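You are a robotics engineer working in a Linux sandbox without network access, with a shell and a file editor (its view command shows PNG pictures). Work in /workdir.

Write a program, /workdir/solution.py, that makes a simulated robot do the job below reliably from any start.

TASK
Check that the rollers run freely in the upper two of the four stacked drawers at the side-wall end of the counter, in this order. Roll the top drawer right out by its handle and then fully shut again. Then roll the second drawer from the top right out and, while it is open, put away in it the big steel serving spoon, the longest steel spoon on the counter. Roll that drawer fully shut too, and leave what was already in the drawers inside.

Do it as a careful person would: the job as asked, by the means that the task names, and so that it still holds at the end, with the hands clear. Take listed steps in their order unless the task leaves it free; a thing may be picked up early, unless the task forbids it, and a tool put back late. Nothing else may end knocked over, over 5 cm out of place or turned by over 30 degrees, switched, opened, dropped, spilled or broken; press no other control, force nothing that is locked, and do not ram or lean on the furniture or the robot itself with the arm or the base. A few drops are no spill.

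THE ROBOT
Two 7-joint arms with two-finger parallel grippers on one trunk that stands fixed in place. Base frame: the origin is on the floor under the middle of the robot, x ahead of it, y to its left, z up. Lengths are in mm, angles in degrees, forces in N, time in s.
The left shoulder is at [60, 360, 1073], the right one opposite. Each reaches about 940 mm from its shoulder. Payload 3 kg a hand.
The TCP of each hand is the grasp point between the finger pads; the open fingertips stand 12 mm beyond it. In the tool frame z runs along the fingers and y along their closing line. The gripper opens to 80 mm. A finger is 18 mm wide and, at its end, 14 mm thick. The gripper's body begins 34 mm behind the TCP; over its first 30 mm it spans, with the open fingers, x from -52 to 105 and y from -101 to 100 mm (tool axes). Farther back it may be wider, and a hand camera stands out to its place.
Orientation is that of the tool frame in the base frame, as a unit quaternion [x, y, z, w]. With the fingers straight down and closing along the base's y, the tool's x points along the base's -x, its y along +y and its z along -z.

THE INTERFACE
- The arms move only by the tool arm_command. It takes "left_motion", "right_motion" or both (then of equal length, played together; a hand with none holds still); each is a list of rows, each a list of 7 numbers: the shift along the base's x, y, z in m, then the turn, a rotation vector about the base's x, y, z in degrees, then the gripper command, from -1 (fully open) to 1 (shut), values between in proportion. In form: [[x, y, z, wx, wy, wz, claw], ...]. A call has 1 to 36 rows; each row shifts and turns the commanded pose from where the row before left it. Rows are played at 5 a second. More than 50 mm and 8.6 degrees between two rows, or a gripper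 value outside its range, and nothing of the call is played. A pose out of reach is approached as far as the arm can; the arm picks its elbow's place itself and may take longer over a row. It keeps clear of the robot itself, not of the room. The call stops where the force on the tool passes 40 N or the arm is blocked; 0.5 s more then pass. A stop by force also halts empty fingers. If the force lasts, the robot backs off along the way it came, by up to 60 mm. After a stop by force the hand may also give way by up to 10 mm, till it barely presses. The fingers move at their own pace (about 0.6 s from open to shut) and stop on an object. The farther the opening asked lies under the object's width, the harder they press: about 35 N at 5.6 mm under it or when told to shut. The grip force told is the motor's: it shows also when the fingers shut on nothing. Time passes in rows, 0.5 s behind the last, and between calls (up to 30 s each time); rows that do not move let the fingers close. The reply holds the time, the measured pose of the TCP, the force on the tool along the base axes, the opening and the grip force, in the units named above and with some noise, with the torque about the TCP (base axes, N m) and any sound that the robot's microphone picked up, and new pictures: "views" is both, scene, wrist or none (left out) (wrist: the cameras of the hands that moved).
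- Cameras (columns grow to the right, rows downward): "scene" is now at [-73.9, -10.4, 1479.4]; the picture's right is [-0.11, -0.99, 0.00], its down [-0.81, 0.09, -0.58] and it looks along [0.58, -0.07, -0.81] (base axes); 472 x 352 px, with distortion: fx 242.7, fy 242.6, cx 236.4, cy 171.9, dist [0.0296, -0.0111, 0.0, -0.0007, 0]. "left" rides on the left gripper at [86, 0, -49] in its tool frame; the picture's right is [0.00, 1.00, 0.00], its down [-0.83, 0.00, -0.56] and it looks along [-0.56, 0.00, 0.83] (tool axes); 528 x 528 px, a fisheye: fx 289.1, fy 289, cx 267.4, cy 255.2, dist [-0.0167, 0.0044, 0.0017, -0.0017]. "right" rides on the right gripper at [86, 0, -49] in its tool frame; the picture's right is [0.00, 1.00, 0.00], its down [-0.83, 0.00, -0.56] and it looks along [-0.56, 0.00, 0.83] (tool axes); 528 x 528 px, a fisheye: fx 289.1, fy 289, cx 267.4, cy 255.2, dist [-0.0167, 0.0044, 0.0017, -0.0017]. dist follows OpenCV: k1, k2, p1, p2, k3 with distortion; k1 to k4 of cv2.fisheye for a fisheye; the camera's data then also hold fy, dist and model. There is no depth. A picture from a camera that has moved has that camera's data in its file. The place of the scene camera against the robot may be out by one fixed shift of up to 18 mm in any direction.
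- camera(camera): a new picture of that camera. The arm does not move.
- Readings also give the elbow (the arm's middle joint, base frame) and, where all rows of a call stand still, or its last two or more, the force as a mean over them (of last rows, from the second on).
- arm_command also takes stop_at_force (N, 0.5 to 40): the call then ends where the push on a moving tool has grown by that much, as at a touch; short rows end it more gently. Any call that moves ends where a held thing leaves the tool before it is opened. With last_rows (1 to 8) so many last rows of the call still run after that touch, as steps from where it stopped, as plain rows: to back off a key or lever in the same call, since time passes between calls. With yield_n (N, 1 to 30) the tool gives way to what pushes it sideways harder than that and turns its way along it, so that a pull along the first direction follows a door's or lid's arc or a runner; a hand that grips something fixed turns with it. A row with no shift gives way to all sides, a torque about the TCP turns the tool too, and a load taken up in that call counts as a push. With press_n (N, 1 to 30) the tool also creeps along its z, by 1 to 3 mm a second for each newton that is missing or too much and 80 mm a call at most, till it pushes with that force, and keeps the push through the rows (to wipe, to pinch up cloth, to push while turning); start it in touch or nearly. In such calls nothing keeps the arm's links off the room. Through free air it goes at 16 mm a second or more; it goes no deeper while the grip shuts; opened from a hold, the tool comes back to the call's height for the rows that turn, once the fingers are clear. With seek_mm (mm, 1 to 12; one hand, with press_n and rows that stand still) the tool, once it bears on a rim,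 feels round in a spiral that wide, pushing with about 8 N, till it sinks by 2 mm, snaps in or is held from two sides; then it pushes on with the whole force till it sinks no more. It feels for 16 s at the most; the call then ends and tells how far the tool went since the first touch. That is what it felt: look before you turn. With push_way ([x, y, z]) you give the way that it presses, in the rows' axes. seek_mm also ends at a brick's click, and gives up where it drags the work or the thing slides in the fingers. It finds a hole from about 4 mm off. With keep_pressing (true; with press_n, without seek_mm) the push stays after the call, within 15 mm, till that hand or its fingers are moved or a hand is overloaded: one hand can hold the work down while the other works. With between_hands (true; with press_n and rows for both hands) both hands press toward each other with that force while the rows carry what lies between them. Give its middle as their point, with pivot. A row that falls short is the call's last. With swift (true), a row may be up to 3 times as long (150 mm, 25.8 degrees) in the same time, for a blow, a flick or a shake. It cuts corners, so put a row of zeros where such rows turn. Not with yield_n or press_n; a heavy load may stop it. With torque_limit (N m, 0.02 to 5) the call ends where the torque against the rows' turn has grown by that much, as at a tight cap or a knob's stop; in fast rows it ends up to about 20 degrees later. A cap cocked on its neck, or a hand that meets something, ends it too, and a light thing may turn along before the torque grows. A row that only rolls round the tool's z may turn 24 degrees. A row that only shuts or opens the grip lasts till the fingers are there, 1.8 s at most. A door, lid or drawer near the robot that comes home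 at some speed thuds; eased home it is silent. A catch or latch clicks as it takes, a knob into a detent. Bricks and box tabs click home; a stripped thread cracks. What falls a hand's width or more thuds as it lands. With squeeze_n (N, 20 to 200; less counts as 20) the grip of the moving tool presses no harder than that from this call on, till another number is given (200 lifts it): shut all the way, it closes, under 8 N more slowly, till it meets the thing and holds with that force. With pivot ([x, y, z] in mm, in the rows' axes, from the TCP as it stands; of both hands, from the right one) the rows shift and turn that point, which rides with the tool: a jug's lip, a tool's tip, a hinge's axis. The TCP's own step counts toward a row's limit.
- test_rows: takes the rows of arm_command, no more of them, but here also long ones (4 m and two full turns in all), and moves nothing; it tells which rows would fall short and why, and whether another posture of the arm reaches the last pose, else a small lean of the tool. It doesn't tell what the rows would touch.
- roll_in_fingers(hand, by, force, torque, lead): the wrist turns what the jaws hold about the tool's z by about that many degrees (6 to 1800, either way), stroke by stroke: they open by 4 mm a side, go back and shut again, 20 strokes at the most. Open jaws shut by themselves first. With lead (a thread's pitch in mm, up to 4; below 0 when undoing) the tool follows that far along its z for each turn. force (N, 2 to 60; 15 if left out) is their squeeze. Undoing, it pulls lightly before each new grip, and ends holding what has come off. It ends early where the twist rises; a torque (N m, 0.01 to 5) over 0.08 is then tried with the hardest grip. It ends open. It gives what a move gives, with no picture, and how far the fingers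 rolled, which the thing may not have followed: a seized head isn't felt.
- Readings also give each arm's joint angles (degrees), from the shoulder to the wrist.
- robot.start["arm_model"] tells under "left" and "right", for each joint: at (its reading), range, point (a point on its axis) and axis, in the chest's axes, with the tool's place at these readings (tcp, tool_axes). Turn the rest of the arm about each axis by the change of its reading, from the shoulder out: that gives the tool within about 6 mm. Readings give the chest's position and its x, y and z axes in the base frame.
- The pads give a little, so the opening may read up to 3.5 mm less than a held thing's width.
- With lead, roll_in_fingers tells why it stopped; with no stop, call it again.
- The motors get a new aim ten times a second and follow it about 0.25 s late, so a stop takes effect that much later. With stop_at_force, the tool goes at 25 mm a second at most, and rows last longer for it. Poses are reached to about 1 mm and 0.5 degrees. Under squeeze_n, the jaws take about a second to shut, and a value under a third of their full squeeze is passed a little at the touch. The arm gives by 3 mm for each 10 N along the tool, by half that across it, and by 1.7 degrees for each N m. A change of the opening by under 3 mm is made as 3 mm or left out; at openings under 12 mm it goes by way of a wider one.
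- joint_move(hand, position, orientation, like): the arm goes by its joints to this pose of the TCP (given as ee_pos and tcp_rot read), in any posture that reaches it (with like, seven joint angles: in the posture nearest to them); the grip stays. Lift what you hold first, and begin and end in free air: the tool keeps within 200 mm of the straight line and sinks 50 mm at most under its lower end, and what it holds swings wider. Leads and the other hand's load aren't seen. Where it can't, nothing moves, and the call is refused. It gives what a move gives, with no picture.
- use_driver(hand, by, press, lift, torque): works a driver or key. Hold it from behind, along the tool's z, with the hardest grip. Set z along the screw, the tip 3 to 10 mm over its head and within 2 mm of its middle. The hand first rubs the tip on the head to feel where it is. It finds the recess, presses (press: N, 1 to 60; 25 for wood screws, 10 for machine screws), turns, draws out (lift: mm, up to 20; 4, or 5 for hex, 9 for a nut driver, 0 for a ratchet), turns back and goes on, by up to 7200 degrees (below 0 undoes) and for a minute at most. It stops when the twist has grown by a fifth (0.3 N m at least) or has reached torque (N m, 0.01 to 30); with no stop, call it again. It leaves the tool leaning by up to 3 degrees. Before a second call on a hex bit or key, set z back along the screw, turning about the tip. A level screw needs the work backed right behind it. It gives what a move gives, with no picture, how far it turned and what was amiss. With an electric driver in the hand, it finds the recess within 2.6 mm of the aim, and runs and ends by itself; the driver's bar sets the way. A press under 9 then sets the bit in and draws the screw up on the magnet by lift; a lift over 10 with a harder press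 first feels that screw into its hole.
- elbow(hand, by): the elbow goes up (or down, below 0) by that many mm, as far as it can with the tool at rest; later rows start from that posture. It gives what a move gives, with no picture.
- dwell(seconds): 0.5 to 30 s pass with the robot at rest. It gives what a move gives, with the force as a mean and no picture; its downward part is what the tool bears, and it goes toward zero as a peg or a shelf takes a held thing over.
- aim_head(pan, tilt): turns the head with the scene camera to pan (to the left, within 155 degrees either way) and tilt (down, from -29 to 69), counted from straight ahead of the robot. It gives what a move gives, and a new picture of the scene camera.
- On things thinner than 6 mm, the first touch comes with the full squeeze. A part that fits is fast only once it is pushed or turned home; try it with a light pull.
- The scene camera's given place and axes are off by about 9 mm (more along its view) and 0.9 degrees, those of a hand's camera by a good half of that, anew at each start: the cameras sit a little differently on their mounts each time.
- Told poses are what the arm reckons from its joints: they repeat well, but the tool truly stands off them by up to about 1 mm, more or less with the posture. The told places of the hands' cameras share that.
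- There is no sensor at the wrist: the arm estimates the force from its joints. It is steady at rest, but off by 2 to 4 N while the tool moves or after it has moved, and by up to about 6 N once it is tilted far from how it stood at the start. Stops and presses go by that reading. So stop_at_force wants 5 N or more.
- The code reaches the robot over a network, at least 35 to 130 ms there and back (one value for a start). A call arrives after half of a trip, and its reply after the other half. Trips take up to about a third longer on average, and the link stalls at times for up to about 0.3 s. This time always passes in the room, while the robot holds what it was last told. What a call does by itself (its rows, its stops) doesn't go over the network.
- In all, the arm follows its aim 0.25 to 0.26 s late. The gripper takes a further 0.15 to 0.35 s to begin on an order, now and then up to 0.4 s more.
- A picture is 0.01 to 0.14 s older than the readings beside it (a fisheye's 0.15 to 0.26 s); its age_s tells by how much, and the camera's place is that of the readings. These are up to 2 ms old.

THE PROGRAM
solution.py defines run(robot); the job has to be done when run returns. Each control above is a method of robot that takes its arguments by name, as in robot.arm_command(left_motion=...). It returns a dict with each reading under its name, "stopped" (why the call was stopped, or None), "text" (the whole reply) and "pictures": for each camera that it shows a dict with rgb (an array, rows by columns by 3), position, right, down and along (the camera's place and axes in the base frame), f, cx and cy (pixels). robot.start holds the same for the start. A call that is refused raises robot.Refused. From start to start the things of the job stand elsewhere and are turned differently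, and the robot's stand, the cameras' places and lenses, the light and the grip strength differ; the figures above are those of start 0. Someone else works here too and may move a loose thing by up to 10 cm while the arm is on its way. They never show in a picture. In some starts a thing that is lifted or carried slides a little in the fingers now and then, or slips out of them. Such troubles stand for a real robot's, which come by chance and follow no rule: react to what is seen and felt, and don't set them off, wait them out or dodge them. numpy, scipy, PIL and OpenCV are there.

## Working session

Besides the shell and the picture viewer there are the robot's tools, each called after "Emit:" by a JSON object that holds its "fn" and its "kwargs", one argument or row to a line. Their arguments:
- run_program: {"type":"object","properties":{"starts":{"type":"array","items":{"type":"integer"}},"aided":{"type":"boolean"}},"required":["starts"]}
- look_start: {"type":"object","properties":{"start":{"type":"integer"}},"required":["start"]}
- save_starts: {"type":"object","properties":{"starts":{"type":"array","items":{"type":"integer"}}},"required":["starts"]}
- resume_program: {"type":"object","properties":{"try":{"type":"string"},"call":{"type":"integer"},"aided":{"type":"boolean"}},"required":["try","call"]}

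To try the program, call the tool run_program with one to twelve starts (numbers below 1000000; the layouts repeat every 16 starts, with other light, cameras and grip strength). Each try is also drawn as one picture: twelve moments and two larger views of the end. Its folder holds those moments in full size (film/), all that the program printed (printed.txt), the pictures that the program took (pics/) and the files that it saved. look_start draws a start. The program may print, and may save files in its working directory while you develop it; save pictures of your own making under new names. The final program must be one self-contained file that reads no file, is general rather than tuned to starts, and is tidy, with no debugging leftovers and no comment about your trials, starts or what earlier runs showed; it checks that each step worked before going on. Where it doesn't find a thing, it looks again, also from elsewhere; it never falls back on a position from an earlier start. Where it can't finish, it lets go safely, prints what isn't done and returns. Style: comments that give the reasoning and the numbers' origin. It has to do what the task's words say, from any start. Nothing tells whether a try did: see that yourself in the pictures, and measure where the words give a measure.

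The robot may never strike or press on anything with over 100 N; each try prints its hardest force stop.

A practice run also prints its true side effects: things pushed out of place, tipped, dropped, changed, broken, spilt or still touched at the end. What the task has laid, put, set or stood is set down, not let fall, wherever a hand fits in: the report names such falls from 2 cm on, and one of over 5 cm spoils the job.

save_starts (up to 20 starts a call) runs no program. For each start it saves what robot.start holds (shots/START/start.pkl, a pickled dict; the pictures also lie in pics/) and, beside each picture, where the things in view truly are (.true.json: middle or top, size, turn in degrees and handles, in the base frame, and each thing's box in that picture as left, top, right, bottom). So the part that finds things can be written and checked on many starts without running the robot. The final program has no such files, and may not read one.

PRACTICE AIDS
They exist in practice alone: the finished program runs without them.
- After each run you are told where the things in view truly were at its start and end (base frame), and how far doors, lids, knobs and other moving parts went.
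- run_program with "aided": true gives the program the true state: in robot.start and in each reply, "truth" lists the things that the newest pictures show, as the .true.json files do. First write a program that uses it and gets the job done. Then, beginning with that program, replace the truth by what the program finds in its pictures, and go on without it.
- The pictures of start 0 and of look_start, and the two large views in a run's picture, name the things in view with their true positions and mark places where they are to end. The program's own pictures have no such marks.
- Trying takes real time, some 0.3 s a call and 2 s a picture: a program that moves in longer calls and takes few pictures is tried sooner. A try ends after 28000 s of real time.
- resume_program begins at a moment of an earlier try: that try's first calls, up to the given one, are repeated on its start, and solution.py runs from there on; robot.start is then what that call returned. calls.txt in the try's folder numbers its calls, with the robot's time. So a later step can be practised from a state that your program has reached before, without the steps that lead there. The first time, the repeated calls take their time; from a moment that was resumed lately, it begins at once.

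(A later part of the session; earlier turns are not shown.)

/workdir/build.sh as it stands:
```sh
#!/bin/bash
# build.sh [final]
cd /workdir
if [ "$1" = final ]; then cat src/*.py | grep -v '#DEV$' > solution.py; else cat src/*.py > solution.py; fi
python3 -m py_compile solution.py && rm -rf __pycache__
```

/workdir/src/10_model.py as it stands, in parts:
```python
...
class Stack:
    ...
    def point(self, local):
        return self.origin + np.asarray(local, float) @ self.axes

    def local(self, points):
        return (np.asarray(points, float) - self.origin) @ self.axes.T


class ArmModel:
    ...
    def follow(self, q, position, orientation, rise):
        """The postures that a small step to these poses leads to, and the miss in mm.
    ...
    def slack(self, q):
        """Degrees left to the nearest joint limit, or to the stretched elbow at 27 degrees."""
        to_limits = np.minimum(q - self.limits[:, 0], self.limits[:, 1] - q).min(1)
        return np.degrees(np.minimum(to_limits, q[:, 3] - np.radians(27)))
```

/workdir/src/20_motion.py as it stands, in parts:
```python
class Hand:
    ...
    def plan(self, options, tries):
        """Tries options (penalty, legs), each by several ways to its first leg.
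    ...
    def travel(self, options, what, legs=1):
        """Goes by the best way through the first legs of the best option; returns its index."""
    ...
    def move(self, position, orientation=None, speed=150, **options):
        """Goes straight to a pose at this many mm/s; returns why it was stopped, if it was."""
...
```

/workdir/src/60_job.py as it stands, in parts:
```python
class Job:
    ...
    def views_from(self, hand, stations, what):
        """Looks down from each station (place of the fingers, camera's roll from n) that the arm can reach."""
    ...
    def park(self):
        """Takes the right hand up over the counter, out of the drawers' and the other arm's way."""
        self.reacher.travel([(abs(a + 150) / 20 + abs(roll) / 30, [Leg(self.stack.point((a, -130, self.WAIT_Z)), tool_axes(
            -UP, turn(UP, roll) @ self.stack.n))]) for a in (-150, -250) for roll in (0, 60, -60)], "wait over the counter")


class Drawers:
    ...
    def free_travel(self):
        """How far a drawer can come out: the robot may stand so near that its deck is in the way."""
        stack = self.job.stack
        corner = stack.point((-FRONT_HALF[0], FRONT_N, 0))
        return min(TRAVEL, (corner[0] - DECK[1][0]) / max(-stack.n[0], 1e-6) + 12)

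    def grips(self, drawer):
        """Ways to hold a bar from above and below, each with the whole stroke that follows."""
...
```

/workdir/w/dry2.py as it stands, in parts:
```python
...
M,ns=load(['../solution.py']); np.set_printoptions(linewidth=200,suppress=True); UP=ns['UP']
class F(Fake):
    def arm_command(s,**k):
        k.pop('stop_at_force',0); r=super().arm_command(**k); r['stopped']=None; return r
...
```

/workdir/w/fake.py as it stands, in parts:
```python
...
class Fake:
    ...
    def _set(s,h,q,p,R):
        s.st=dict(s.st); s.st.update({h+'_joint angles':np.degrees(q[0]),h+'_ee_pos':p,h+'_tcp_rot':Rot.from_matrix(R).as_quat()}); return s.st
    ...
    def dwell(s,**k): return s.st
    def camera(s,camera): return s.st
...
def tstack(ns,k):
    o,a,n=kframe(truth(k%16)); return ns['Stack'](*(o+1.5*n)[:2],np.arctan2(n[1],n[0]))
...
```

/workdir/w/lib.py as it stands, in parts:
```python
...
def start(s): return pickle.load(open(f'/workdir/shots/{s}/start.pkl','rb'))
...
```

Emit:
{"fn": "resume_program", "kwargs": {
  "try": "015_start40",
  "call": 18,
  "aided": true
}}

```text
start 40: the program ran to its end; ended at 146 s after 76 calls; force stops 0; side effects: drawers drawer4 is still touched; picture: runs/021_start40/film.png
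truly, at the start (base frame, mm): top drawer middle [983.0, -222.0, 779.0], slid to 0.0 (shut 0.0, open 475.0); second drawer middle [983.0, -222.0, 635.0], slid to 0.0 (shut 0.0, open 475.0); serving spoon middle [843.0, -223.0, 916.0], turned 107.0 degrees
truly, at the end (base frame, mm): top drawer middle [647.0, 114.0, 779.0], slid to 475.0 (shut 0.0, open 475.0); second drawer middle [983.0, -222.0, 635.0], slid to 0.0 (shut 0.0, open 475.0); serving spoon middle [843.0, -223.0, 916.0], turned 107.0 degrees; spoon middle [636.0, 151.0, 769.0], turned -45.0 degrees; spoon middle [599.0, 114.0, 769.0], turned -43.0 degrees; teaspoon middle [701.0, 244.0, 767.0], turned -45.0 degrees; spoon middle [672.0, 188.0, 769.0], turned -47.0 degrees; fork middle [552.0, 67.0, 771.0], turned -43.0 degrees; fork middle [524.0, 39.0, 771.0], turned -45.0 degrees; teaspoon middle [729.0, 272.0, 767.0], turned -42.0 degrees; fork middle [496.0, 11.0, 771.0], turned -47.0 degrees; teaspoon middle [757.0, 301.0, 767.0], turned -45.0 degrees; carrot dish middle [1056.0, -381.0, 937.0], turned -135.0 degrees; small wooden spoon middle [1083.0, -260.0, 909.0], turned -22.0 degrees
truly, parts that move: top drawer slides from 0 (shut) to 475 (open) mm: 0 at the start, 0 to 475 on the way, 475 at the end; second drawer slides from 0 (shut) to 475 (open) mm: 0 at the start, 0 to 0 on the way, 0 at the end; third drawer slides from 0 (shut) to 475 (open) mm: 0 at the start, 0 to 0 on the way, 0 at the end
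grip -9.0 11.2
13.4 11.2
433.1 11.2
    stop stopped in row 11 (left hand): the force on the tool changed by as much as  465.6 11.2
465.6 11.2
depth 0: 0.0 w 11.2 f0 -3.3 | 0.0:-6/11.2 0.0:-12/11.2 0.1:-18/11.2 1.4:-18/11.2 2.9:-20/11.2 5.3:-20/11.2 6.9:-20/11.2
    stop stopped in row 3 (left hand): the held thing left the tool; the commanded p 18.4 0.0
depth -3: 4.1 w 11.2 f0 -1.3 | 4.1:-5/11.2 4.2:-9/11.2 4.2:-15/11.2 4.3:-18/11.2 6.0:-19/11.2 7.7:-20/11.2 18.4:-2/0.0
depth -6: -6.4 w 11.2 f0 -1.1 | -6.3:-5/11.2 -6.1:-11/11.2 -6.1:-14/11.2 -5.8:-18/11.2 -3.5:-19/11.2 -1.5:-19/11.2 0.4:-20/11.2
depth -8: -1.0 w 11.2 f0 -1.1 | -1.0:-4/11.2 -1.0:-10/11.2 -1.0:-13/11.2 0.1:-18/11.2 2.2:-17/11.2 3.8:-19/11.5 5.4:-19/11.2
depth -10: -2.4 w 11.5 f0 -0.4 | -2.4:-4/11.5 -2.4:-7/11.5 -2.3:-14/11.5 -2.2:-17/11.5 -0.4:-18/11.2 1.6:-19/11.2 3.2:-20/11.5
    stop stopped in row 3 (left hand): the held thing left the tool; the commanded p 18.6 0.0
depth 0: 7.8 w 11.2 f0 -0.9 | 7.8:-7/11.2 8.1:-10/11.2 8.1:-14/11.2 8.1:-19/11.2 18.6:-3/0.0 21.0:-3/0.0 22.4:-4/0.0
depth -6: -6.1 w 11.2 f0 -1.0 | -5.8:-5/11.2 -5.8:-9/11.2 -5.8:-15/11.2 -4.6:-17/11.2 -2.9:-19/11.5 -0.6:-18/11.2 1.6:-19/11.2
```

```bash
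cd /workdir && ./build.sh && grep -h ' grip ' runs/01[0-5]*/log.txt | awk '{print $NF}' | sort -n | awk '{printf "%d ",$1+.5}' | tr ' ' '\n' | uniq -c | awk '{printf "%s:%s ",$2,$1}'; echo; cd w; cat > dry3.py <<'E'
from dry2 import *
import itertools
P=[p for p in itertools.product((0,8,16),(-30,-15,0,15,30),(-45,0,45),(1,-1),(0,10,25,100)) if not(abs(p[1])>15 and not p[1]*p[3]<0<p[1]*p[2])]
for k in map(int,sys.argv[1:]):
    job=ns['Job'](F(k,ns)); st=job.stack=tstack(ns,k)
    list(job.views_from(job.reacher,(((-60,110,1000),-30),((-60,110,1000),30)),'x')); job.park(); d=ns['Drawers'](job); out=d.free_travel()
    d.hand=max(job.hands.values(),key=lambda h:h.plan(d.grips(1),3)[0].max()); line=[k,d.hand.name]
    for dr in(0,1):
        o=d.grips(dr); m=d.hand.plan(o,4)[0]; y0=np.array([p[1]==0 for p in P])
        sh=[(pen,l[:3]+[ns['Leg'](l[2].position+40*st.n,l[2].orientation,np.eye(2)[dr]*40)]) for (pen,l),p in zip(o,P) if p[1]==0]; ms=d.hand.plan(sh,4)[0]
        P0=[p for p in P if p[1]==0]
        i=d.hand.travel(o,'h',legs=2); legs=o[i][1]; line+=['|',P[i],'%.0f'%m.max(),'yaw0 %.0f'%m[y0].max(),'short %.0f'%ms.max(),P0[ms.argmax()]]
        d.hand.move(legs[2].position); d.hand.move(legs[2].position+out*st.n)
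        if dr==0: d.hand.move(legs[2].position); d.hand.move(legs[2].position+70*st.n)
    print(*line,flush=True)
E
(python3 dry3.py 0 1 2 3 4 5 6 7 > d0.txt &  python3 dry3.py 8 9 10 11 12 13 14 15 > d1.txt; wait); cat d0.txt d1.txt
```

```text
16:5 17:1 19:2 20:5 21:5 23:2 25:2 27:4 28:6 29:5 30:1 31:7 32:4 33:2 35:3 36:7 37:4 38:8 39:3 40:2 41:4 45:3 46:2 
0 left | (0, 15, 45, -1, 0) 44 yaw0 19 short 39 (0, 0, 45, -1, 0) | (8, 15, 45, -1, 0) 45 yaw0 -inf short 53 (8, 0, 0, 1, 0)
1 left | (0, 0, 0, -1, 0) 50 yaw0 50 short 54 (0, 0, 0, -1, 0) | (16, 0, -45, -1, 0) 47 yaw0 47 short 51 (16, 0, -45, -1, 0)
2 left | (0, 15, 45, -1, 0) 43 yaw0 16 short 31 (0, 0, 0, 1, 0) | (8, 15, 45, -1, 0) 45 yaw0 -inf short 44 (0, 0, 0, 1, 25)
3 left | (0, 0, 0, 1, 0) 49 yaw0 49 short 53 (0, 0, 0, 1, 0) | (16, 0, -45, 1, 0) 44 yaw0 44 short 48 (16, 0, -45, 1, 0)
4 left | (0, 15, 45, -1, 0) 44 yaw0 42 short 49 (8, 0, 45, 1, 0) | (8, 0, 45, -1, 0) 46 yaw0 46 short 50 (0, 0, 0, -1, 0)
5 left | (0, 15, 45, -1, 0) 45 yaw0 39 short 43 (0, 0, 45, -1, 0) | (8, 0, 45, -1, 0) 29 yaw0 29 short 40 (16, 0, 0, -1, 0)
6 left | (0, 0, 0, -1, 0) 50 yaw0 50 short 54 (0, 0, 0, -1, 0) | (16, 0, 0, -1, 0) 48 yaw0 48 short 52 (16, 0, 0, -1, 0)
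7 right | (8, 0, 0, -1, 0) 49 yaw0 49 short 54 (0, 0, 0, -1, 0) | (16, -15, -45, 1, 0) 42 yaw0 37 short 54 (0, 0, 0, -1, 0)
8 left | (0, 0, 0, -1, 0) 50 yaw0 50 short 54 (0, 0, 0, -1, 0) | (8, 0, -45, -1, 25) 29 yaw0 29 short 33 (16, 0, -45, -1, 25)
9 left | (0, 15, 45, -1, 0) 41 yaw0 -inf short -4 (8, 0, 45, 1, 10) | (16, 15, 45, -1, 0) 42 yaw0 -inf short 48 (0, 0, 0, 1, 0)
10 left | (0, 0, 0, 1, 0) 49 yaw0 49 short 53 (0, 0, 0, 1, 0) | (8, 0, -45, 1, 0) 29 yaw0 29 short 34 (8, 0, -45, 1, 0)
11 left | (0, 0, 0, -1, 0) 50 yaw0 50 short 54 (0, 0, 0, -1, 0) | (16, 0, -45, -1, 25) 29 yaw0 29 short 33 (16, 0, -45, -1, 25)
12 left | (0, 15, 45, -1, 0) 43 yaw0 17 short 32 (0, 0, 45, -1, 0) | (8, 15, 45, -1, 0) 45 yaw0 -inf short 44 (0, 0, 45, -1, 0)
13 left | (0, 15, 45, -1, 0) 42 yaw0 17 short 31 (0, 0, 0, 1, 0) | (8, 15, 45, -1, 0) 45 yaw0 -inf short 48 (8, 0, 0, 1, 0)
14 left | (0, 0, 0, -1, 0) 50 yaw0 50 short 54 (0, 0, 0, -1, 0) | (8, 0, -45, -1, 25) 29 yaw0 29 short 33 (8, 0, -45, -1, 25)
15 left | (0, 15, 45, -1, 0) 45 yaw0 20 short 40 (0, 0, 0, 1, 0) | (8, 15, 45, -1, 0) 45 yaw0 -inf short 53 (8, 0, 0, 1, 0)
```

```bash
cd /workdir && grep ' grip ' runs/0*/log.txt | awk '$NF<24{print $1,$3,$NF}' | sed 's/runs.//;s/.log.txt//' | tr '\n' ';'; echo; grep -n '37.2 s\|98.3 s' runs/015_start32/calls.txt; grep -n '101.3 s' runs/015_start33/calls.txt; cat > solution.py <<'E'
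import numpy as np
def run(robot):
    ax=np.array([-0.7071,0.7071,0])
    p0=np.array(robot.start['left_ee_pos']); S=[robot.start]
    pos=lambda:(np.array(S[0]['left_ee_pos'])-p0)@ax
    F=lambda:np.array(S[0]['left_contact_force'])@ax
    def cmd(rows,**k):
        S[0]=robot.arm_command(left_motion=rows,**k)
        if S[0]['stopped']: print('    stop',S[0]['stopped'][:75])
    def show(t): print(t,'%.1f F %.1f w %.1f g %.1f'%(pos(),F(),S[0]['left_gripper_width'],S[0]['left_grasp_force']),S[0]['left_contact_force'])
    show('start')
    cmd([[0]*6+[.4]]*8); show('open')
    cmd([[*(-ax*.002),0,0,0,.4]]*12,stop_at_force=7); show('touch')
    cmd([[0]*6+[1]]*8,yield_n=6); show('shut')
    robot.dwell(seconds=.5); robot.camera(camera='left')
    for k in range(8):
        cmd([[*(ax*0.002),0,0,0,1],[0]*6+[1],[0]*6+[1]]); show('pull')
    cmd([[*(ax*0.004),0,0,0,1]]*6); show('pull')
    robot.dwell(seconds=.5); robot.camera(camera='left')
E
```

```text
011_start11:38.2 11.3 20.7;011_start11:73.1 10.9 21.0;012_start17:44.2 10.8 19.7;012_start23:41.9 11.1 20.0;012_start26:44.5 11.0 21.0;013_start16:42.9 11.4 18.8;013_start18:43.1 11.3 19.5;013_start20:41.7 11.2 20.0;013_start21:42.3 11.3 18.9;013_start25:40.9 11.4 15.8;013_start28:41.5 11.5 21.1;013_start30:43.3 11.0 16.6;013_start41:39.3 11.3 15.5;013_start41:74.4 11.3 16.3;013_start41:125.8 11.3 20.1;013_start41:163.8 11.3 16.4;013_start41:203.2 11.3 15.6;014_start26:38.9 11.4 22.7;014_start26:74.3 11.0 23.0;015_start40:39.7 11.2 20.9;
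18:18 37.2 s arm_command
35:35 98.3 s arm_command
51:51 137.2 s dwell
35:35 101.3 s arm_command
```

Emit:
{"fn": "resume_program", "kwargs": {
  "try": "015_start32",
  "call": 18,
  "aided": true
}}

```text
start 32: the program ran to its end; ended at 59 s after 16 calls; force stops 0; side effects: drawers drawer4 is still touched; picture: runs/022_start32/film.png
truly, at the start (base frame, mm): top drawer middle [841.0, -222.0, 779.0], slid to 0.0 (shut 0.0, open 475.0); second drawer middle [841.0, -222.0, 635.0], slid to 0.0 (shut 0.0, open 475.0); serving spoon middle [688.0, -243.0, 916.0], turned 62.0 degrees; carrot dish middle [914.0, -381.0, 937.0], turned -135.0 degrees
truly, at the end (base frame, mm): top drawer middle [817.0, -198.0, 779.0], slid to 33.7 (shut 0.0, open 475.0); second drawer middle [841.0, -222.0, 635.0], slid to 0.0 (shut 0.0, open 475.0); serving spoon middle [688.0, -243.0, 916.0], turned 62.0 degrees; carrot dish middle [914.0, -381.0, 937.0], turned -135.0 degrees; small wooden spoon middle [941.0, -260.0, 909.0], turned -22.0 degrees; third drawer middle [841.0, -222.0, 491.0], slid to 0.0 (shut 0.0, open 475.0)
truly, parts that move: top drawer slides from 0 (shut) to 475 (open) mm: 0 at the start, 0 to 33.7 on the way, 33.7 at the end; second drawer slides from 0 (shut) to 475 (open) mm: 0 at the start, 0 to 0 on the way, 0 at the end; third drawer slides from 0 (shut) to 475 (open) mm: 0 at the start, 0 to 0 on the way, 0 at the end
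start 0.0 F -0.8 w 11.3 g 27.4 [-0.1, -1.3, -0.1]
open 0.0 F -1.6 w 24.2 g 0.1 [0.7, -1.6, -0.1]
touch -23.8 F -1.0 w 24.2 g 0.1 [0.2, -1.2, 0.4]
shut -23.6 F -1.2 w 0.0 g 19.6 [0.3, -1.4, 0.5]
pull -21.6 F -2.4 w 0.0 g 20.0 [1.0, -2.4, 0.3]
pull -20.1 F -3.0 w 0.0 g 19.5 [1.1, -3.1, 0.0]
pull -18.4 F -4.5 w 0.0 g 19.6 [2.6, -3.8, 0.6]
pull -17.9 F -9.2 w 0.0 g 20.3 [6.1, -6.9, -1.1]
pull -17.4 F -13.4 w 0.0 g 20.0 [9.3, -9.7, -2.5]
pull -16.5 F -17.2 w 0.0 g 20.2 [12.2, -12.1, -2.7]
pull -15.4 F -20.2 w 0.0 g 19.8 [15.0, -13.6, -4.0]
pull -13.2 F -20.2 w 0.0 g 19.7 [14.7, -13.8, -3.5]
pull 15.1 F -8.1 w 0.0 g 19.8 [5.4, -6.0, 0.1]
```

Emit:
{"fn": "resume_program", "kwargs": {
  "try": "015_start32",
  "call": 35,
  "aided": true
}}

```text
start 32: the program ran to its end; ended at 120 s after 16 calls; force stops 0; side effects: drawers drawer3 is still touched; picture: runs/023_start32/film.png
truly, at the start (base frame, mm): top drawer middle [841.0, -222.0, 779.0], slid to 0.0 (shut 0.0, open 475.0); second drawer middle [841.0, -222.0, 635.0], slid to 0.0 (shut 0.0, open 475.0); serving spoon middle [688.0, -243.0, 916.0], turned 62.0 degrees; carrot dish middle [914.0, -381.0, 937.0], turned -135.0 degrees
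truly, at the end (base frame, mm): top drawer middle [841.0, -222.0, 779.0], slid to 0.3 (shut 0.0, open 475.0); second drawer middle [819.0, -200.0, 635.0], slid to 30.9 (shut 0.0, open 475.0); serving spoon middle [688.0, -243.0, 916.0], turned 62.0 degrees; third drawer middle [841.0, -222.0, 491.0], slid to 0.0 (shut 0.0, open 475.0); carrot dish middle [914.0, -381.0, 937.0], turned -135.0 degrees; small wooden spoon middle [941.0, -260.0, 909.0], turned -22.0 degrees
truly, parts that move: top drawer slides from 0 (shut) to 475 (open) mm: 0 at the start, 0 to 448.2 on the way, 0.3 at the end; second drawer slides from 0 (shut) to 475 (open) mm: 0 at the start, 0 to 30.9 on the way, 30.9 at the end; third drawer slides from 0 (shut) to 475 (open) mm: 0 at the start, 0 to 0 on the way, 0 at the end
start 0.0 F -0.4 w 11.3 g 27.4 [0.1, -0.5, -0.5]
open 0.0 F 0.0 w 24.2 g 0.1 [-0.3, -0.3, -0.9]
touch -23.2 F -0.3 w 24.2 g 0.0 [-0.1, -0.5, 0.6]
shut -23.2 F -0.3 w 0.0 g 20.4 [-0.2, -0.6, 0.7]
pull -21.5 F -1.7 w 0.0 g 20.8 [0.7, -1.7, 0.9]
pull -19.2 F -2.9 w 0.0 g 20.5 [1.6, -2.5, 1.3]
pull -17.8 F -2.5 w 0.0 g 20.7 [1.6, -2.0, 0.4]
pull -17.1 F -6.1 w 0.0 g 20.1 [4.7, -3.9, -1.7]
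pull -16.1 F -10.5 w 0.0 g 20.6 [8.2, -6.7, -4.3]
pull -15.6 F -13.4 w 0.0 g 19.9 [10.4, -8.6, -6.0]
pull -14.7 F -15.6 w 0.0 g 20.2 [12.4, -9.6, -7.2]
pull -13.4 F -16.6 w 0.0 g 20.0 [12.3, -11.2, -5.8]
pull 13.8 F -7.5 w 0.0 g 20.9 [3.3, -7.3, 1.1]
```

Emit:
{"fn": "resume_program", "kwargs": {
  "try": "015_start33",
  "call": 35,
  "aided": true
}}

```text
start 33: the program ran to its end; ended at 123 s after 16 calls; force stops 0; side effects: drawers drawer3 is still touched; picture: runs/024_start33/film.png
truly, at the start (base frame, mm): top drawer middle [983.0, -151.0, 779.0], slid to 0.0 (shut 0.0, open 475.0); second drawer middle [983.0, -151.0, 635.0], slid to 0.0 (shut 0.0, open 475.0); serving spoon middle [736.0, -107.0, 916.0], turned 50.0 degrees
truly, at the end (base frame, mm): top drawer middle [982.0, -151.0, 779.0], slid to 0.2 (shut 0.0, open 475.0); second drawer middle [959.0, -127.0, 635.0], slid to 33.8 (shut 0.0, open 475.0); serving spoon middle [736.0, -107.0, 916.0], turned 50.0 degrees; third drawer middle [983.0, -151.0, 491.0], slid to 0.0 (shut 0.0, open 475.0); carrot dish middle [1056.0, -310.0, 937.0], turned -135.0 degrees; kitchen scale tare button middle [628.0, -613.0, 924.0], slid to -0.0 (shut 0.0, open 2.0); small wooden spoon middle [1083.0, -189.0, 909.0], turned -22.0 degrees; kitchen scale middle [728.0, -629.0, 914.0], turned -132.0 degrees
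truly, parts that move: top drawer slides from 0 (shut) to 475 (open) mm: 0 at the start, 0 to 474.7 on the way, 0.2 at the end; second drawer slides from 0 (shut) to 475 (open) mm: 0 at the start, 0 to 33.8 on the way, 33.8 at the end; kitchen scale tare button slides from 0 (shut) to 2 (open) mm: -0 at the start, -0 to -0 on the way, -0 at the end; third drawer slides from 0 (shut) to 475 (open) mm: 0 at the start, 0 to 0 on the way, 0 at the end
start 0.0 F 1.2 w 10.8 g 45.5 [-0.9, 0.8, 3.6]
open 0.0 F 1.1 w 23.8 g 0.1 [-0.5, 1.1, 1.8]
touch -23.5 F 1.3 w 23.8 g 0.0 [-1.5, 0.3, -0.5]
shut -23.5 F 1.2 w 0.0 g 34.3 [-1.2, 0.5, -0.8]
pull -22.2 F 0.7 w 0.0 g 34.2 [-0.6, 0.4, 0.5]
pull -19.6 F 0.3 w 0.0 g 35.0 [-0.2, 0.2, -0.5]
pull -19.5 F -4.1 w 0.0 g 34.6 [4.0, -1.8, -2.1]
pull -18.2 F -7.7 w 0.0 g 34.8 [6.5, -4.4, -3.1]
pull -17.4 F -11.6 w 0.0 g 34.6 [10.0, -6.4, -6.2]
pull -15.8 F -14.5 w 0.0 g 35.0 [12.3, -8.2, -7.5]
pull -13.9 F -12.6 w 0.0 g 34.9 [11.2, -6.6, -7.2]
pull -11.7 F -9.4 w 0.0 g 34.5 [8.8, -4.5, -4.1]
pull 14.0 F -5.7 w 0.0 g 34.6 [5.9, -2.2, -4.8]
```

```bash
cd /workdir/runs && for d in 013_start41 013_start25 013_start30 011_start11 014_start26; do echo == $d; grep ' grip \|roll\| pick ' $d/log.txt | cut -c1-110 | head -12; done; grep -n -A12 "def take" 013_start41/solution.py | tail -3; grep -n "set_opening" 013_start41/solution.py
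```

```text
== 013_start41
39.3 grip 11.3 [ 45.5   2.8 654.3] 15.5
40.7 roll 20 15.4 11.3 [ -3. -11.   2.] None
41.7 roll 313.47616164863825 32.6 0.0 [-2.  2.  1.] None
74.4 grip 11.3 [ 45.5  15.6 654.3] 16.3
90.1 roll 495.0 362.7 0.0 [0. 5. 5.] None
125.8 grip 11.3 [ 46.  352.6 655.5] 20.1
127.4 roll 495.0 360.8 0.0 [0. 6. 2.] None
163.8 grip 11.3 [ 45.7 351.3 654.3] 16.4
165.4 roll 495.0 362.0 0.0 [0. 7. 0.] None
203.2 grip 11.3 [ 44.6 351.4 655.2] 15.6
== 013_start25
40.9 grip 11.4 [ 44.8   2.8 653.3] 15.8
42.3 roll 20 16.7 11.4 [-1. -9.  1.] None
45.5 roll 311.30225993629557 312.4 11.4 [-2. -8.  5.] None
48.1 roll 495.0 350.7 11.4 [-0. -0.  5.] None
71.3 choice Grip(side=-1, pitch=0, roll=0, yaw=0) 0.2:20/-90/0
82.2 pick 8.0
112.5 choice Grip(side=1, pitch=10, roll=0, yaw=0) 2.6:125/90/0
123.3 pick 8.0
152.5 choice Grip(side=-1, pitch=0, roll=0, yaw=0) 6.0:20/90/0
163.2 pick 8.0
== 013_start30
43.3 grip 11.0 [-44.2   2.6 653.1] 16.6
44.9 roll 20 18.0 11.0 [ 2. -9.  1.] None
49.1 roll 435.0 435.6 11.0 [ 6. -5.  2.] None
51.8 roll 495.0 476.4 11.0 [ 2. -3.  1.] None
78.3 choice Grip(side=1, pitch=0, roll=0, yaw=0) 2.7:-105/90/9
89.3 pick 8.0
118.5 choice Grip(side=1, pitch=0, roll=0, yaw=0) 2.7:-105/90/9
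129.8 pick 8.0
154.7 choice Grip(side=1, pitch=0, roll=0, yaw=0) 2.7:-105/90/9
165.6 pick 8.0
== 011_start11
38.2 grip 11.3 [4.000e-01 2.700e+00 7.974e+02] 20.7
39.6 roll 20 16.6 11.3 [  3. -12.   3.] None
43.9 roll 435.0 438.0 11.3 [ 5. -4.  6.] None
46.5 roll 495.0 478.7 11.3 [ 2. -1.  3.] None
51.0 roll 25 24.5 11.3 [-2. -2.  2.] None
52.7 roll -15 2.8 11.3 [ 1. -2.  2.] click
73.1 grip 10.9 [-44.4   3.1 654.4] 21.0
74.8 roll 20 16.8 10.9 [ 2. -8.  2.] None
79.0 roll 435.0 437.4 10.9 [ 6. -5.  8.] None
81.7 roll 495.0 477.6 10.9 [3. 0. 3.] None
115.3 roll 25 22.4 10.9 [-3. -4.  2.] None
117.2 roll -15 1.9 10.9 [ 2. -5. -2.] click
== 014_start26
38.9 grip 11.4 [3.000e-01 3.800e+00 7.976e+02] 22.7
40.3 roll 20 17.4 11.4 [ 2. -4.  1.] None
44.5 roll 435.0 437.3 11.4 [10.  1.  1.] None
47.1 roll 495.0 475.8 11.4 [4. 2. 1.] None
51.5 roll 25 22.9 11.4 [-4.  4.  2.] None
53.4 roll -15 0.4 11.4 [3. 2. 0.] click
74.3 grip 11.0 [-45.2   1.7 654.5] 23.0
75.9 roll 20 18.9 11.0 [ 3. -4.  2.] None
80.1 roll 435.0 435.3 11.0 [11. -1.  7.] None
82.9 roll 495.0 475.9 11.0 [3. 4. 0.] None
110.5 choice Grip(side=1, pitch=0, roll=16, yaw=0) 2.5:-105/90/9
122.3 pick 8.0 [-201.3 -203.1  926.7] 22.5
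770-            if not any(job.slid):
771-                job.survey(hand.view())
772-            if not hand.feel(job.stack.point(grip), force=10):
308:    def set_opening(self, width, **options):
751:        self.hand.set_opening(80)
766:            hand.set_opening(40)
774:                hand.set_opening(0, yield_n=6, squeeze_n=20)
775:                hand.set_opening(0, yield_n=6, squeeze_n=200)
785:        self.hand.set_opening(40)
864:        self.hand.set_opening(80)
971:            hand.set_opening(0)
987:                hand.set_opening(80)
996:        self.hand.set_opening(GRIP_OPENING)
999:        self.hand.set_opening(80)
1051:            if np.linalg.norm(true().middle - sp.middle) > 5: hand.move(hand.position + 100 * UP); hand.set_opening(80); continue
1052:            hand.feel(down.position); hand.set_opening(0); job.log('pick', hand.width)
1066:                hand.move(hand.position + t * (legs[2].position - hand.position), Rm); hand.set_opening(80); job.log(job.state.get('heard'))
```

```bash
cd /workdir/runs && for s in 37 39 41; do echo == $s; sed -n '/PRACTICE/,$p' 015_start$s/log.txt | grep -v ' plan \| at look\| at wait\|905.\] ' | cut -c1-150 | uniq -f1 | head -42; done; grep -B1 -A1 '263.1' 015_start36/log.txt | cut -c1-150; for s in 32 33 38; do echo == $s; sed -n '/PRACTICE/,$p' 015_start$s/log.txt | grep 'level\|pick\|lies\|SLIP\|true' | cut -c1-100 | uniq -f1; done
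```

```text
== 37
169.8 PRACTICE DROP 0.8805993716452005
175.0 SLIP [  1. 220. 955.] None
187.1     true spoon [ -1. 199. 656.] 90 tilt 17 [606.0, 706.0]
203.8     true spoon [  0. 200. 656.] 89 tilt 17 [606.0, 706.0]
203.8 search [  3. 197. 617.] 90.5 0.59
212.0 at the spoon [  4. 222. 783.] [ 22.  45.  16. 100. -19.  39.  94.] miss 1.0
212.0 choice Grip(side=1, pitch=0, roll=0, yaw=0) 0.1:20/90/0
213.1     true spoon [  0. 200. 656.] 89 tilt 17 [606.0, 706.0]
213.1 search [  0. 197. 617.] 89.0 0.63
221.8   level 48 0.0
228.2   level 36 7.9
234.5 pick 8.3 [5.000e-01 2.213e+02 6.593e+02] 36.0
235.7 leg [  0. 221. 710.] [ 0.3 -0.4 -0.7] 8.3
236.9 leg [ -0. 261. 712.] [-0.5 -0.2  0.6] 8.3
237.9 leg [ 21. 261. 711.] [ 0.4  0.6 -0.2] 8.3
242.0   stop right [ 20.9 260.7 633.9] 7.9 stopped in row 17 (right hand): the force on the tool changed by as much as was asked; the commanded pose n
242.0 leg [ 21. 261. 634.] [0.5 0.8 0.9] 7.9
250.7     true spoon [ 18. 240. 627.] 91 tilt 3 [615.0, 639.0]
250.7 lies [ 18. 242. 617.] 90.0 0.64
277.1   stop left [ 44.8   4.4 653.9] 11.2 stopped in row 26 (left hand): the force on the tool changed by as much as was asked; the commanded pose no
277.1 roll -15 0.5 11.2 [-2.  4.  1.] click
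== 39
181.8 PRACTICE DROP 0.886721002393318
186.9 SLIP [  4. 224. 956.] None
201.8     true spoon [ -2. 203. 656.] 77 tilt 23 [600.0, 712.0]
218.2 search [  3. 199. 617.] 77.5 0.5
226.5 at the spoon [  7. 222. 783.] [-133.  -38.  140.  126.   47.   33.   73.] miss 1.0
226.5 choice Grip(side=1, pitch=0, roll=0, yaw=0) 0.4:25/90/0
227.6     true spoon [ -2. 203. 656.] 77 tilt 23 [600.0, 712.0]
227.6 search [ -1. 199. 617.] 76.0 0.57
235.8   level 48 0.0
242.3   level 36 7.6
249.0 pick 7.9 [  5.3 223.3 659.9] 36.0
250.3 leg [  4. 222. 710.] [-0.6 -0.6 -0.5] 7.9
251.3 leg [  5. 260. 711.] [-0.2 -0.2  0. ] 7.9
252.7 leg [ 26. 261. 711.] [ 0.7  0.3 -0.4] 7.9
256.6   stop right [ 25.8 260.7 643.1] 2.2 stopped in row 16 (right hand): the force on the tool changed by as much as was asked; the commanded pose n
256.6 leg [ 26. 261. 643.] [ 0.8  0.3 10.1] 2.2
256.6 width changed 2.2
266.5     true spoon [ 24. 241. 628.] 106 tilt 17 [608.0, 647.0]
266.5 lies [ 25. 240. 617.] 102.0 0.43
274.4     true spoon [ 24. 241. 628.] 106 tilt 17 [608.0, 647.0]
274.4 locate 475.39375259223624 475.39375259223624
284.9 at the handle [-110.  468.  903.] [-64. -32. 103. 139.  33.  36.  94.] miss 269.8
296.1   stop right [-52.7 477.3 673.2] 40.0 stopped in row 14 (right hand): the force on the tool changed by as much as was asked; the commanded pose 
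308.0     true spoon [ 24. 241. 628.] 106 tilt 17 [608.0, 647.0]
308.0 locate 475.39375259223624 475.39375259223624
321.5 at the handle [-45. 548. 654.] [-118.  -88.  163.   51.  -34.   96.   56.] miss 0.5
327.8 grip 10.8 [-45.7 477.7 654.7] 35.5
349.1   stop right [-48.3   2.7 654.6] 10.8 stopped in row 26 (right hand): the force on the tool changed by as much as was asked; the commanded pose 
349.1 roll -15 0.4 10.8 [-3.  4.  2.] click
== 41
148.9 PRACTICE DROP 0.5941191942797694
153.9 SLIP [-19.  57. 956.] None
166.4     true spoon [-35.  53. 656.] 6 tilt 11 [619.0, 693.0]
182.2 search [-32.  34. 617.] 12.0 0.56
195.8     true spoon [-35.  53. 656.] 6 tilt 11 [619.0, 693.0]
212.7 search [-34.  34. 617.] 12.0 0.53
223.8     true spoon [-35.  53. 656.] 6 tilt 11 [619.0, 693.0]
241.1 search [-33.  34. 617.] 12.0 0.53
254.3     true spoon [-35.  53. 656.] 6 tilt 12 [619.0, 693.0]
269.9 search [-32.  35. 617.] 12.0 0.55
TROUBLE the spoon fell into the drawer and could not be laid straight
291.3   stop left [ 46.6   6.3 654.3] 11.3 stopped in row 36 (left hand): the force on the tool changed by as much as was asked; the commanded pose no
291.3 roll -15 4.2 11.3 [-1.  2.  1.] click
292.5   stop left [ 47.1   3.8 653.9] 11.3 stopped in row 4 (left hand): the force on the tool changed by as much as was asked; the commanded pose now
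292.5 roll -15 1.7 11.3 [-1.  2.  2.] None
242.8 plan right 78 merit -18 gap 2 slack 23 dish 226 120 2304
263.1   stop right [-126.6   62.3  798.8] 79.6 stopped in row 6 (right hand): the force on the tool passed its limit at 40 N (the readings are from af
TROUBLE the right arm was stopped on its way to the spoon: stopped in row 6 (right hand): the force on the tool passed its limit at 40 N (the readings
263.1 plan right 0 merit 42 gap 16 slack 18 dish 227 51 120
269.0 at wait over the counter [-150. -130. 1129.] [-23.  27.  43.  80. -18.  80.  65.] miss 1.1
== 32
168.5 SLIP [ -96. -100.  956.] None
181.2     true spoon [-129. -113.  916.] 16 tilt 0 [905.0, 927.0]
204.1   level 0 8.0
204.1 pick 8.0 [-106.2 -106.   921. ] 27.8
225.3     true spoon [ 21. 209. 627.] 90 tilt 3 [615.0, 639.0]
225.3 lies [ 20. 207. 617.] 90.0 0.56
== 33
172.7 SLIP [-106.  153.  956.] None
185.9     true spoon [-146.  147.  663.] 41 tilt 24 [601.0, 725.0]
248.9     true spoon [-145.  147.  663.] 41 tilt 24 [601.0, 725.0]
258.1     true spoon [-145.  147.  663.] 41 tilt 23 [601.0, 725.0]
266.9   level 48 0.0
273.1   level 36 7.6
279.7 pick 7.6 [-125.8  165.5  668.5] 45.2
298.5     true spoon [-102.  235.  628.] 72 tilt 14 [609.0, 646.0]
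298.5 lies [-104.  238.  617.] 78.0 0.42
== 38
224.5 SLIP [-111.  152.  958.] None
238.7     true spoon [-116.  129.  628.] 85 tilt 14 [609.0, 646.0]
274.1   level 48 0.0
280.9   level 36 0.0
287.3   level 24 0.0
294.1   level 12 8.0
300.6 pick 8.0 [-114.1  153.6  637.6] 27.4
317.2     true spoon [-99. 235. 627.] 90 tilt 3 [615.0, 639.0]
317.2 lies [-98. 235. 617.] 90.0 0.58
```

```bash
cd /workdir/runs && grep -h -A1 ' plan ' 01[45]*/log.txt | grep -B1 ' at ' | grep -v '^--' | paste - - | awk '{for(i=1;i<=NF;i++)if($i=="gap")g=$(i+1); if(g<12)print}' | cut -c1-140; echo; grep -h ' at ' 01[0-5]*/log.txt | awk '$NF>3' | cut -c1-140; grep ' plan \| at ' 015_start39/log.txt | cut -c1-140
```

```text
242.8 plan right 78 merit -18 gap 2 slack 23 dish 226 120 2304	263.1   stop right [-126.6   62.3  798.8] 79.6 stopped in row 6 (right hand):
269.0 plan right 15 merit 20 gap 10 slack 28 dish 506 28 594	273.1 at look at the handle [-120.  456.  941.] [-49. -36.  89. 145.  51.  32. 
277.2 plan right 170 merit -3 gap 3 slack 2 dish 302 4 3840	284.9 at the handle [-110.  468.  903.] [-64. -32. 103. 139.  33.  36.  94.] mis
311.0 plan right 170 merit 2 gap 5 slack 4 dish 302 3 3840	321.5 at the handle [-45. 548. 654.] [-118.  -88.  163.   51.  -34.   96.   56.] 

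74.0   stop left [-44.4   2.1 654.2] 10.7 stopped in row 1 (left hand): the force on the tool passed its limit at 40 N (the readings are fro
75.1   stop left [-46.2   3.  654.6] 10.8 stopped in row 1 (left hand): the force on the tool passed its limit at 40 N (the readings are fro
263.1   stop right [-126.6   62.3  798.8] 79.6 stopped in row 6 (right hand): the force on the tool passed its limit at 40 N (the readings a
TROUBLE the right arm was stopped on its way to the spoon: stopped in row 6 (right hand): the force on the tool passed its limit at 40 N (th
284.9 at the handle [-110.  468.  903.] [-64. -32. 103. 139.  33.  36.  94.] miss 269.8
41.6   stop left [-7.000e-01  8.800e+00  7.978e+02] 11.2 stopped in row 5 (left hand): the force on the tool passed its limit at 40 N (the r
68.8   stop left [ 45.4   6.6 796.9] 11.3 stopped in row 3 (left hand): the force on the tool passed its limit at 40 N (the readings are fro
0.0 plan right 0 merit 56 gap 146 slack 26 dish 352 76 108
8.4 at look at the handles [ -60.  110. 1000.] [-35.  -5.  19. 136.   2.  49.  93.] miss 0.1
9.6 plan right 0 merit 57 gap 128 slack 30 dish 298 106 108
13.1 at look at the handles [ -59.   67. 1000.] [-31.  -5.  16. 136.   2.  49.  34.] miss 0.0
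14.2 plan right 0 merit 57 gap 131 slack 39 dish 227 100 120
17.7 at wait over the counter [-150. -130. 1130.] [-43. -11.   2. 122.   1.  69.  48.] miss 0.5
17.7 plan right 171 merit 41 gap 25 slack 21 dish 221 29 720
23.2 plan right 32 merit 48 gap 28 slack 20 dish 232 151 960
31.5 at the handle [-44.  73. 797.] [-15.  51.  26. 118. -93. 109.  76.] miss 0.8
89.2 plan right 168 merit 44 gap 25 slack 19 dish 302 220 960
95.3 at the handle [-46.  72. 654.] [  -2.   59.    8.  117. -103.   80.   88.] miss 0.5
133.0 plan right 0 merit 23 gap 15 slack 6 dish 449 16 108
133.0 plan right 4 merit 32 gap 31 slack 11 dish 428 68 594
138.8 at look into the drawer [-31. 214. 900.] [-63.  11.  60. 147. -36.  14.  90.] miss 0.7
139.9 plan right 0 merit 57 gap 127 slack 28 dish 392 93 108
142.7 at look into the drawer [ -0. 213. 880.] [-61.  30.  62. 130. -40.  42.  50.] miss 0.8
143.8 plan right 0 merit 55 gap 107 slack 17 dish 227 65 108
150.7 at look for the spoon [-150. -130. 1130.] [-144.   31.  115.  120.  -29.   76.   72.] miss 0.7
151.8 plan right 84 merit 56 gap 47 slack 20 dish 97 445 672
151.8 plan right 73 merit 55 gap 31 slack 20 dish 97 215 576
163.4 at the spoon [-155. -103. 1071.] [-137.   46.  110.  129.  -44.   76.   21.] miss 0.5
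194.6 plan right 0 merit 56 gap 154 slack 22 dish 227 42 108
200.7 at look for the spoon [-150. -130. 1130.] [-142.   34.  113.  120.  -31.   77.   74.] miss 0.4
201.8 plan right 0 merit 57 gap 213 slack 23 dish 208 76 108
208.3 at look for the spoon [-200. -131. 1130.] [-140.   54.  118.  124.  -46.   89.   12.] miss 0.5
209.4 plan right 0 merit 56 gap 72 slack 24 dish 214 82 108
217.1 at look for the spoon [-31. 215. 900.] [-120.  -13.  124.  138.   19.   36.   78.] miss 1.0
218.2 plan right 0 merit 41 gap 31 slack 8 dish 453 217 672
218.2 plan right 1 merit 39 gap 31 slack 7 dish 454 131 576
226.5 at the spoon [  7. 222. 783.] [-133.  -38.  140.  126.   47.   33.   73.] miss 1.0
269.0 plan right 15 merit 20 gap 9 slack 24 dish 503 8 108
269.0 plan right 15 merit 20 gap 10 slack 28 dish 506 28 594
273.1 at look at the handle [-120.  456.  941.] [-49. -36.  89. 145.  51.  32.  90.] miss 1.3
277.2 plan right 170 merit -3 gap 3 slack 2 dish 302 1 960
277.2 plan right 170 merit -3 gap 3 slack 2 dish 302 4 3840
284.9 at the handle [-110.  468.  903.] [-64. -32. 103. 139.  33.  36.  94.] miss 269.8
302.4 plan right 15 merit 24 gap 13 slack 21 dish 499 8 108
302.4 plan right 15 merit 24 gap 13 slack 21 dish 499 28 594
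306.9 at look at the handle [-120.  455.  939.] [-48. -27.  88. 147.  40.  26.  98.] miss 1.1
311.0 plan right 170 merit 1 gap 4 slack 4 dish 302 2 960
311.0 plan right 170 merit 2 gap 5 slack 4 dish 302 3 3840
321.5 at the handle [-45. 548. 654.] [-118.  -88.  163.   51.  -34.   96.   56.] miss 0.5
```

```bash
cd /workdir/runs && for d in 014_start7 012_start23 011_start7; do echo == $d;  grep ' plan \| at \|roll' $d/log.txt | cut -c1-140 | tail -22; done
```

```text
== 014_start7
66.3 at the handle [-45.  73. 652.] [  5.  59.   1. 116. -99.  74.  89.] miss 0.8
75.4 roll 20 15.0 10.9 [ 1. -6.  2.] None
79.5 roll 435.0 437.8 10.9 [ 5. -2.  4.] None
82.2 roll 495.0 475.5 10.9 [-0.  1. -0.] None
88.7 plan right 7 merit 19 gap 19 slack 12 6 108
88.7 plan right 13 merit 26 gap 38 slack 13 17 594
95.4 at look into the drawer [-150.  215.  901.] [-116.   23.  113.  158.  -37.   36.   88.] miss 1.2
96.5 plan right 0 merit 57 gap 83 slack 18 94 108
99.5 at look into the drawer [ -0. 215. 880.] [-60.  30.  61. 130. -40.  42.  50.] miss 0.8
100.6 plan right 0 merit 55 gap 107 slack 17 64 108
105.6 at look for the spoon [-150. -131. 1131.] [-144.   30.  115.  120.  -29.   76.   71.] miss 1.4
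106.6 plan right 60 merit 56 gap 47 slack 20 312 480
106.6 plan right 57 merit 55 gap 31 slack 20 171 448
116.1 at the spoon [-158. -103. 1071.] [-136.   46.  110.  129.  -44.   76.   21.] miss 0.8
116.1 choice Grip(side=-1, pitch=0, roll=0, yaw=0) 0.5:15/90/0
153.0 plan right 2 merit 31 gap 15 slack 27 17 108
158.8 at look at the handle [ -1. 455. 941.] [ -44.   78.   93.  113.  -78.   88. -171.] miss 1.0
162.8 plan right 160 merit 16 gap 16 slack 6 41 960
162.8 plan right 162 merit 23 gap 20 slack 9 157 3840
177.6 at the handle [-45. 549. 653.] [  35.   82.   28.   70.  -90.  106. -108.] miss 0.0
188.9 roll 25 27.5 10.9 [-4.  6.  6.] None
191.2 roll -15 0.0 10.9 [ 1.  3. -0.] click
== 012_start23
63.0 plan right 0 merit 55 gap 127 slack 17 93 108
65.9 at look into the drawer [  1. 213. 880.] [-69.  44.  72. 128. -56.  53.  58.] miss 0.9
67.0 plan right 0 merit 56 gap 93 slack 27 84 108
72.0 at x [-150. -130. 1130.] [-138.   38.  112.  119.  -36.   79.   77.] miss 0.3
73.1 plan right 60 merit 56 gap 47 slack 26 299 480
73.1 plan right 71 merit 47 gap 25 slack 19 150 448
80.5 at the spoon [-157. -101. 1072.] [-125.   51.  106.  121.  -45.   91.   24.] miss 1.0
80.5 choice Grip(side=-1, pitch=10, roll=0, yaw=0) 0.4:20/90/0
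106.4 plan right 0 merit 56 gap 197 slack 26 44 108
111.8 at x [-151. -130. 1130.] [-138.   37.  112.  119.  -35.   79.   76.] miss 0.7
112.9 plan right 0 merit 57 gap 208 slack 26 81 108
116.6 at x [-199. -131. 1130.] [-138.   56.  117.  123.  -48.   91.   14.] miss 1.2
117.7 plan right 60 merit 56 gap 47 slack 27 331 480
117.7 plan right 71 merit 46 gap 25 slack 18 120 448
125.6 at the spoon [ -57. -108. 1071.] [-104.   56.  100.  110.  -62.   94.  -47.] miss 0.4
125.6 choice Grip(side=-1, pitch=10, roll=0, yaw=0) 0.4:20/90/0
150.8 plan right 0 merit 57 gap 191 slack 25 76 108
154.9 at x [-149. -130. 1130.] [-139.   36.  112.  119.  -34.   78.   75.] miss 1.1
155.9 plan right 60 merit 56 gap 47 slack 26 209 480
155.9 plan right 71 merit 46 gap 25 slack 19 111 448
164.0 at the spoon [-133. -104. 1072.] [-119.   53.  105.  119.  -54.   93.  -18.] miss 1.2
164.0 choice Grip(side=-1, pitch=10, roll=0, yaw=0) 0.4:20/90/0
== 011_start7
0.0 plan right 0 merit 56 gap 136 slack 25 70 108
8.3 at look at the handles [ -60.  110. 1001.] [-37.  -7.  23. 137.   3.  49.  94.] miss 0.9
9.4 plan right 0 merit 57 gap 118 slack 28 106 108
12.6 at look at the handles [ -60.  109. 1000.] [-31.  -7.  21. 137.   3.  49.  47.] miss 0.6
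13.7 plan right 0 merit 57 gap 126 slack 37 118 120
16.9 at wait over the counter [-151. -129. 1130.] [-48. -11.   7. 122.   1.  68.  48.] miss 1.1
```

View /workdir/runs/015_start39/film.png

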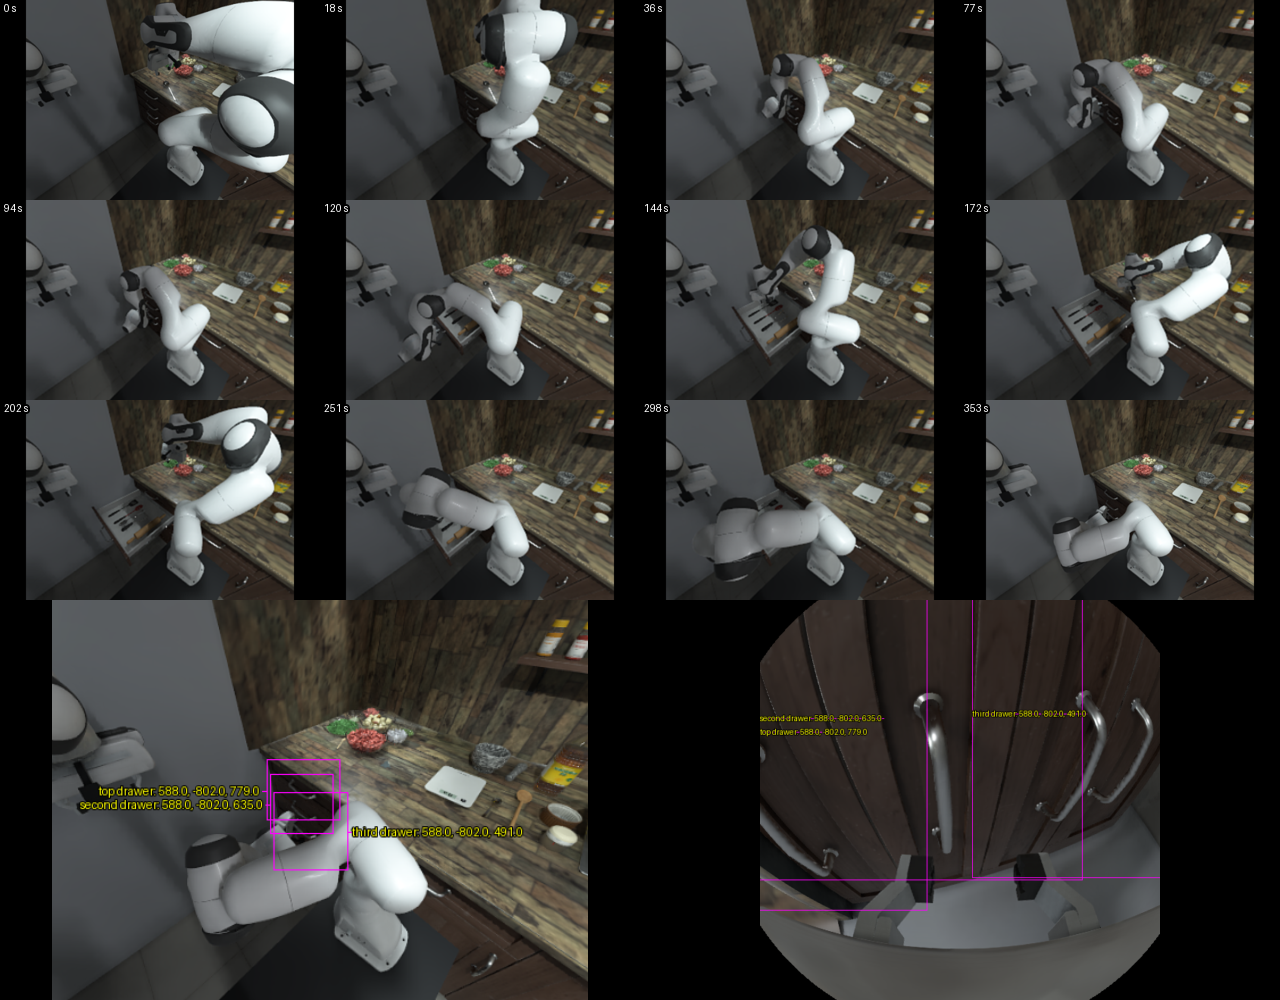

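```bash
cd /workdir/w && cat > dry4.py <<'E'
from dry2 import *
import itertools
P=[p for p in itertools.product((0,8,16),(-30,-15,0,15,30),(-45,0,45),(1,-1),(0,10,25,100)) if not(abs(p[1])>15 and not p[1]*p[3]<0<p[1]*p[2])]
k=7
job=ns['Job'](F(k,ns)); st=job.stack=tstack(ns,k); print(st.place,np.degrees(st.place[2]),st.local([60,-360,1073]),st.local([60,360,1073]))
list(job.views_from(job.reacher,(((-60,110,1000),-30),((-60,110,1000),30)),'x')); job.park(); d=ns['Drawers'](job); h=d.hand=job.reacher
s0=job.state; print(np.degrees(h.joints).round(), np.array(h.model.limits*57.3).round().tolist())
for out in (475,420):
  job.slid[1]=out
  for place,roll in (((-150,-130,1130),0),((-150,-130,1130),60),((-150,-130,1130),-60),((-100,200,1130),0),((-50,455,1050),0),((-50,455,1050),90),((-50,455,1050),-90),((-50,550,1000),90),((-50,550,1000),-90)):
    # natural posture at that pose: solve from a seed with j3=j5=0
    p=st.point(place); R=ns['tool_axes'](-UP,ns['turn'](UP,roll)@st.n); az=np.arctan2(p[1]+360,p[0]-60)
    best=None
    for j7 in (-120,0,120):
        q=np.radians([[np.degrees(az),-5,0,120,0,65,j7]])
        for i in range(12): q,e=h.model.follow(q,p[None],R[None],np.zeros(1))
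        if e[0]<1 and (best is None or h.model.slack(q)[0]>h.model.slack(best)[0]): best=q
    job.robot.st=s0; job.state=job.robot._set('right',best,p,R)
    o=d.grips(1); m,_=h.plan(o,4); print(out,place,roll,np.degrees(best[0]).round(),P[m.argmax()],job.last[3:],flush=True)
E
python3 dry4.py
```

```text
Traceback (most recent call last):
  File "/workdir/w/dry4.py", line 1, in <module>
    from dry2 import *
  File "/workdir/w/dry2.py", line 3, in <module>
    M,ns=load(['../solution.py']); np.set_printoptions(linewidth=200,suppress=True); UP=ns['UP']
                                                                                        ~~^^^^^^
KeyError: 'UP'
```

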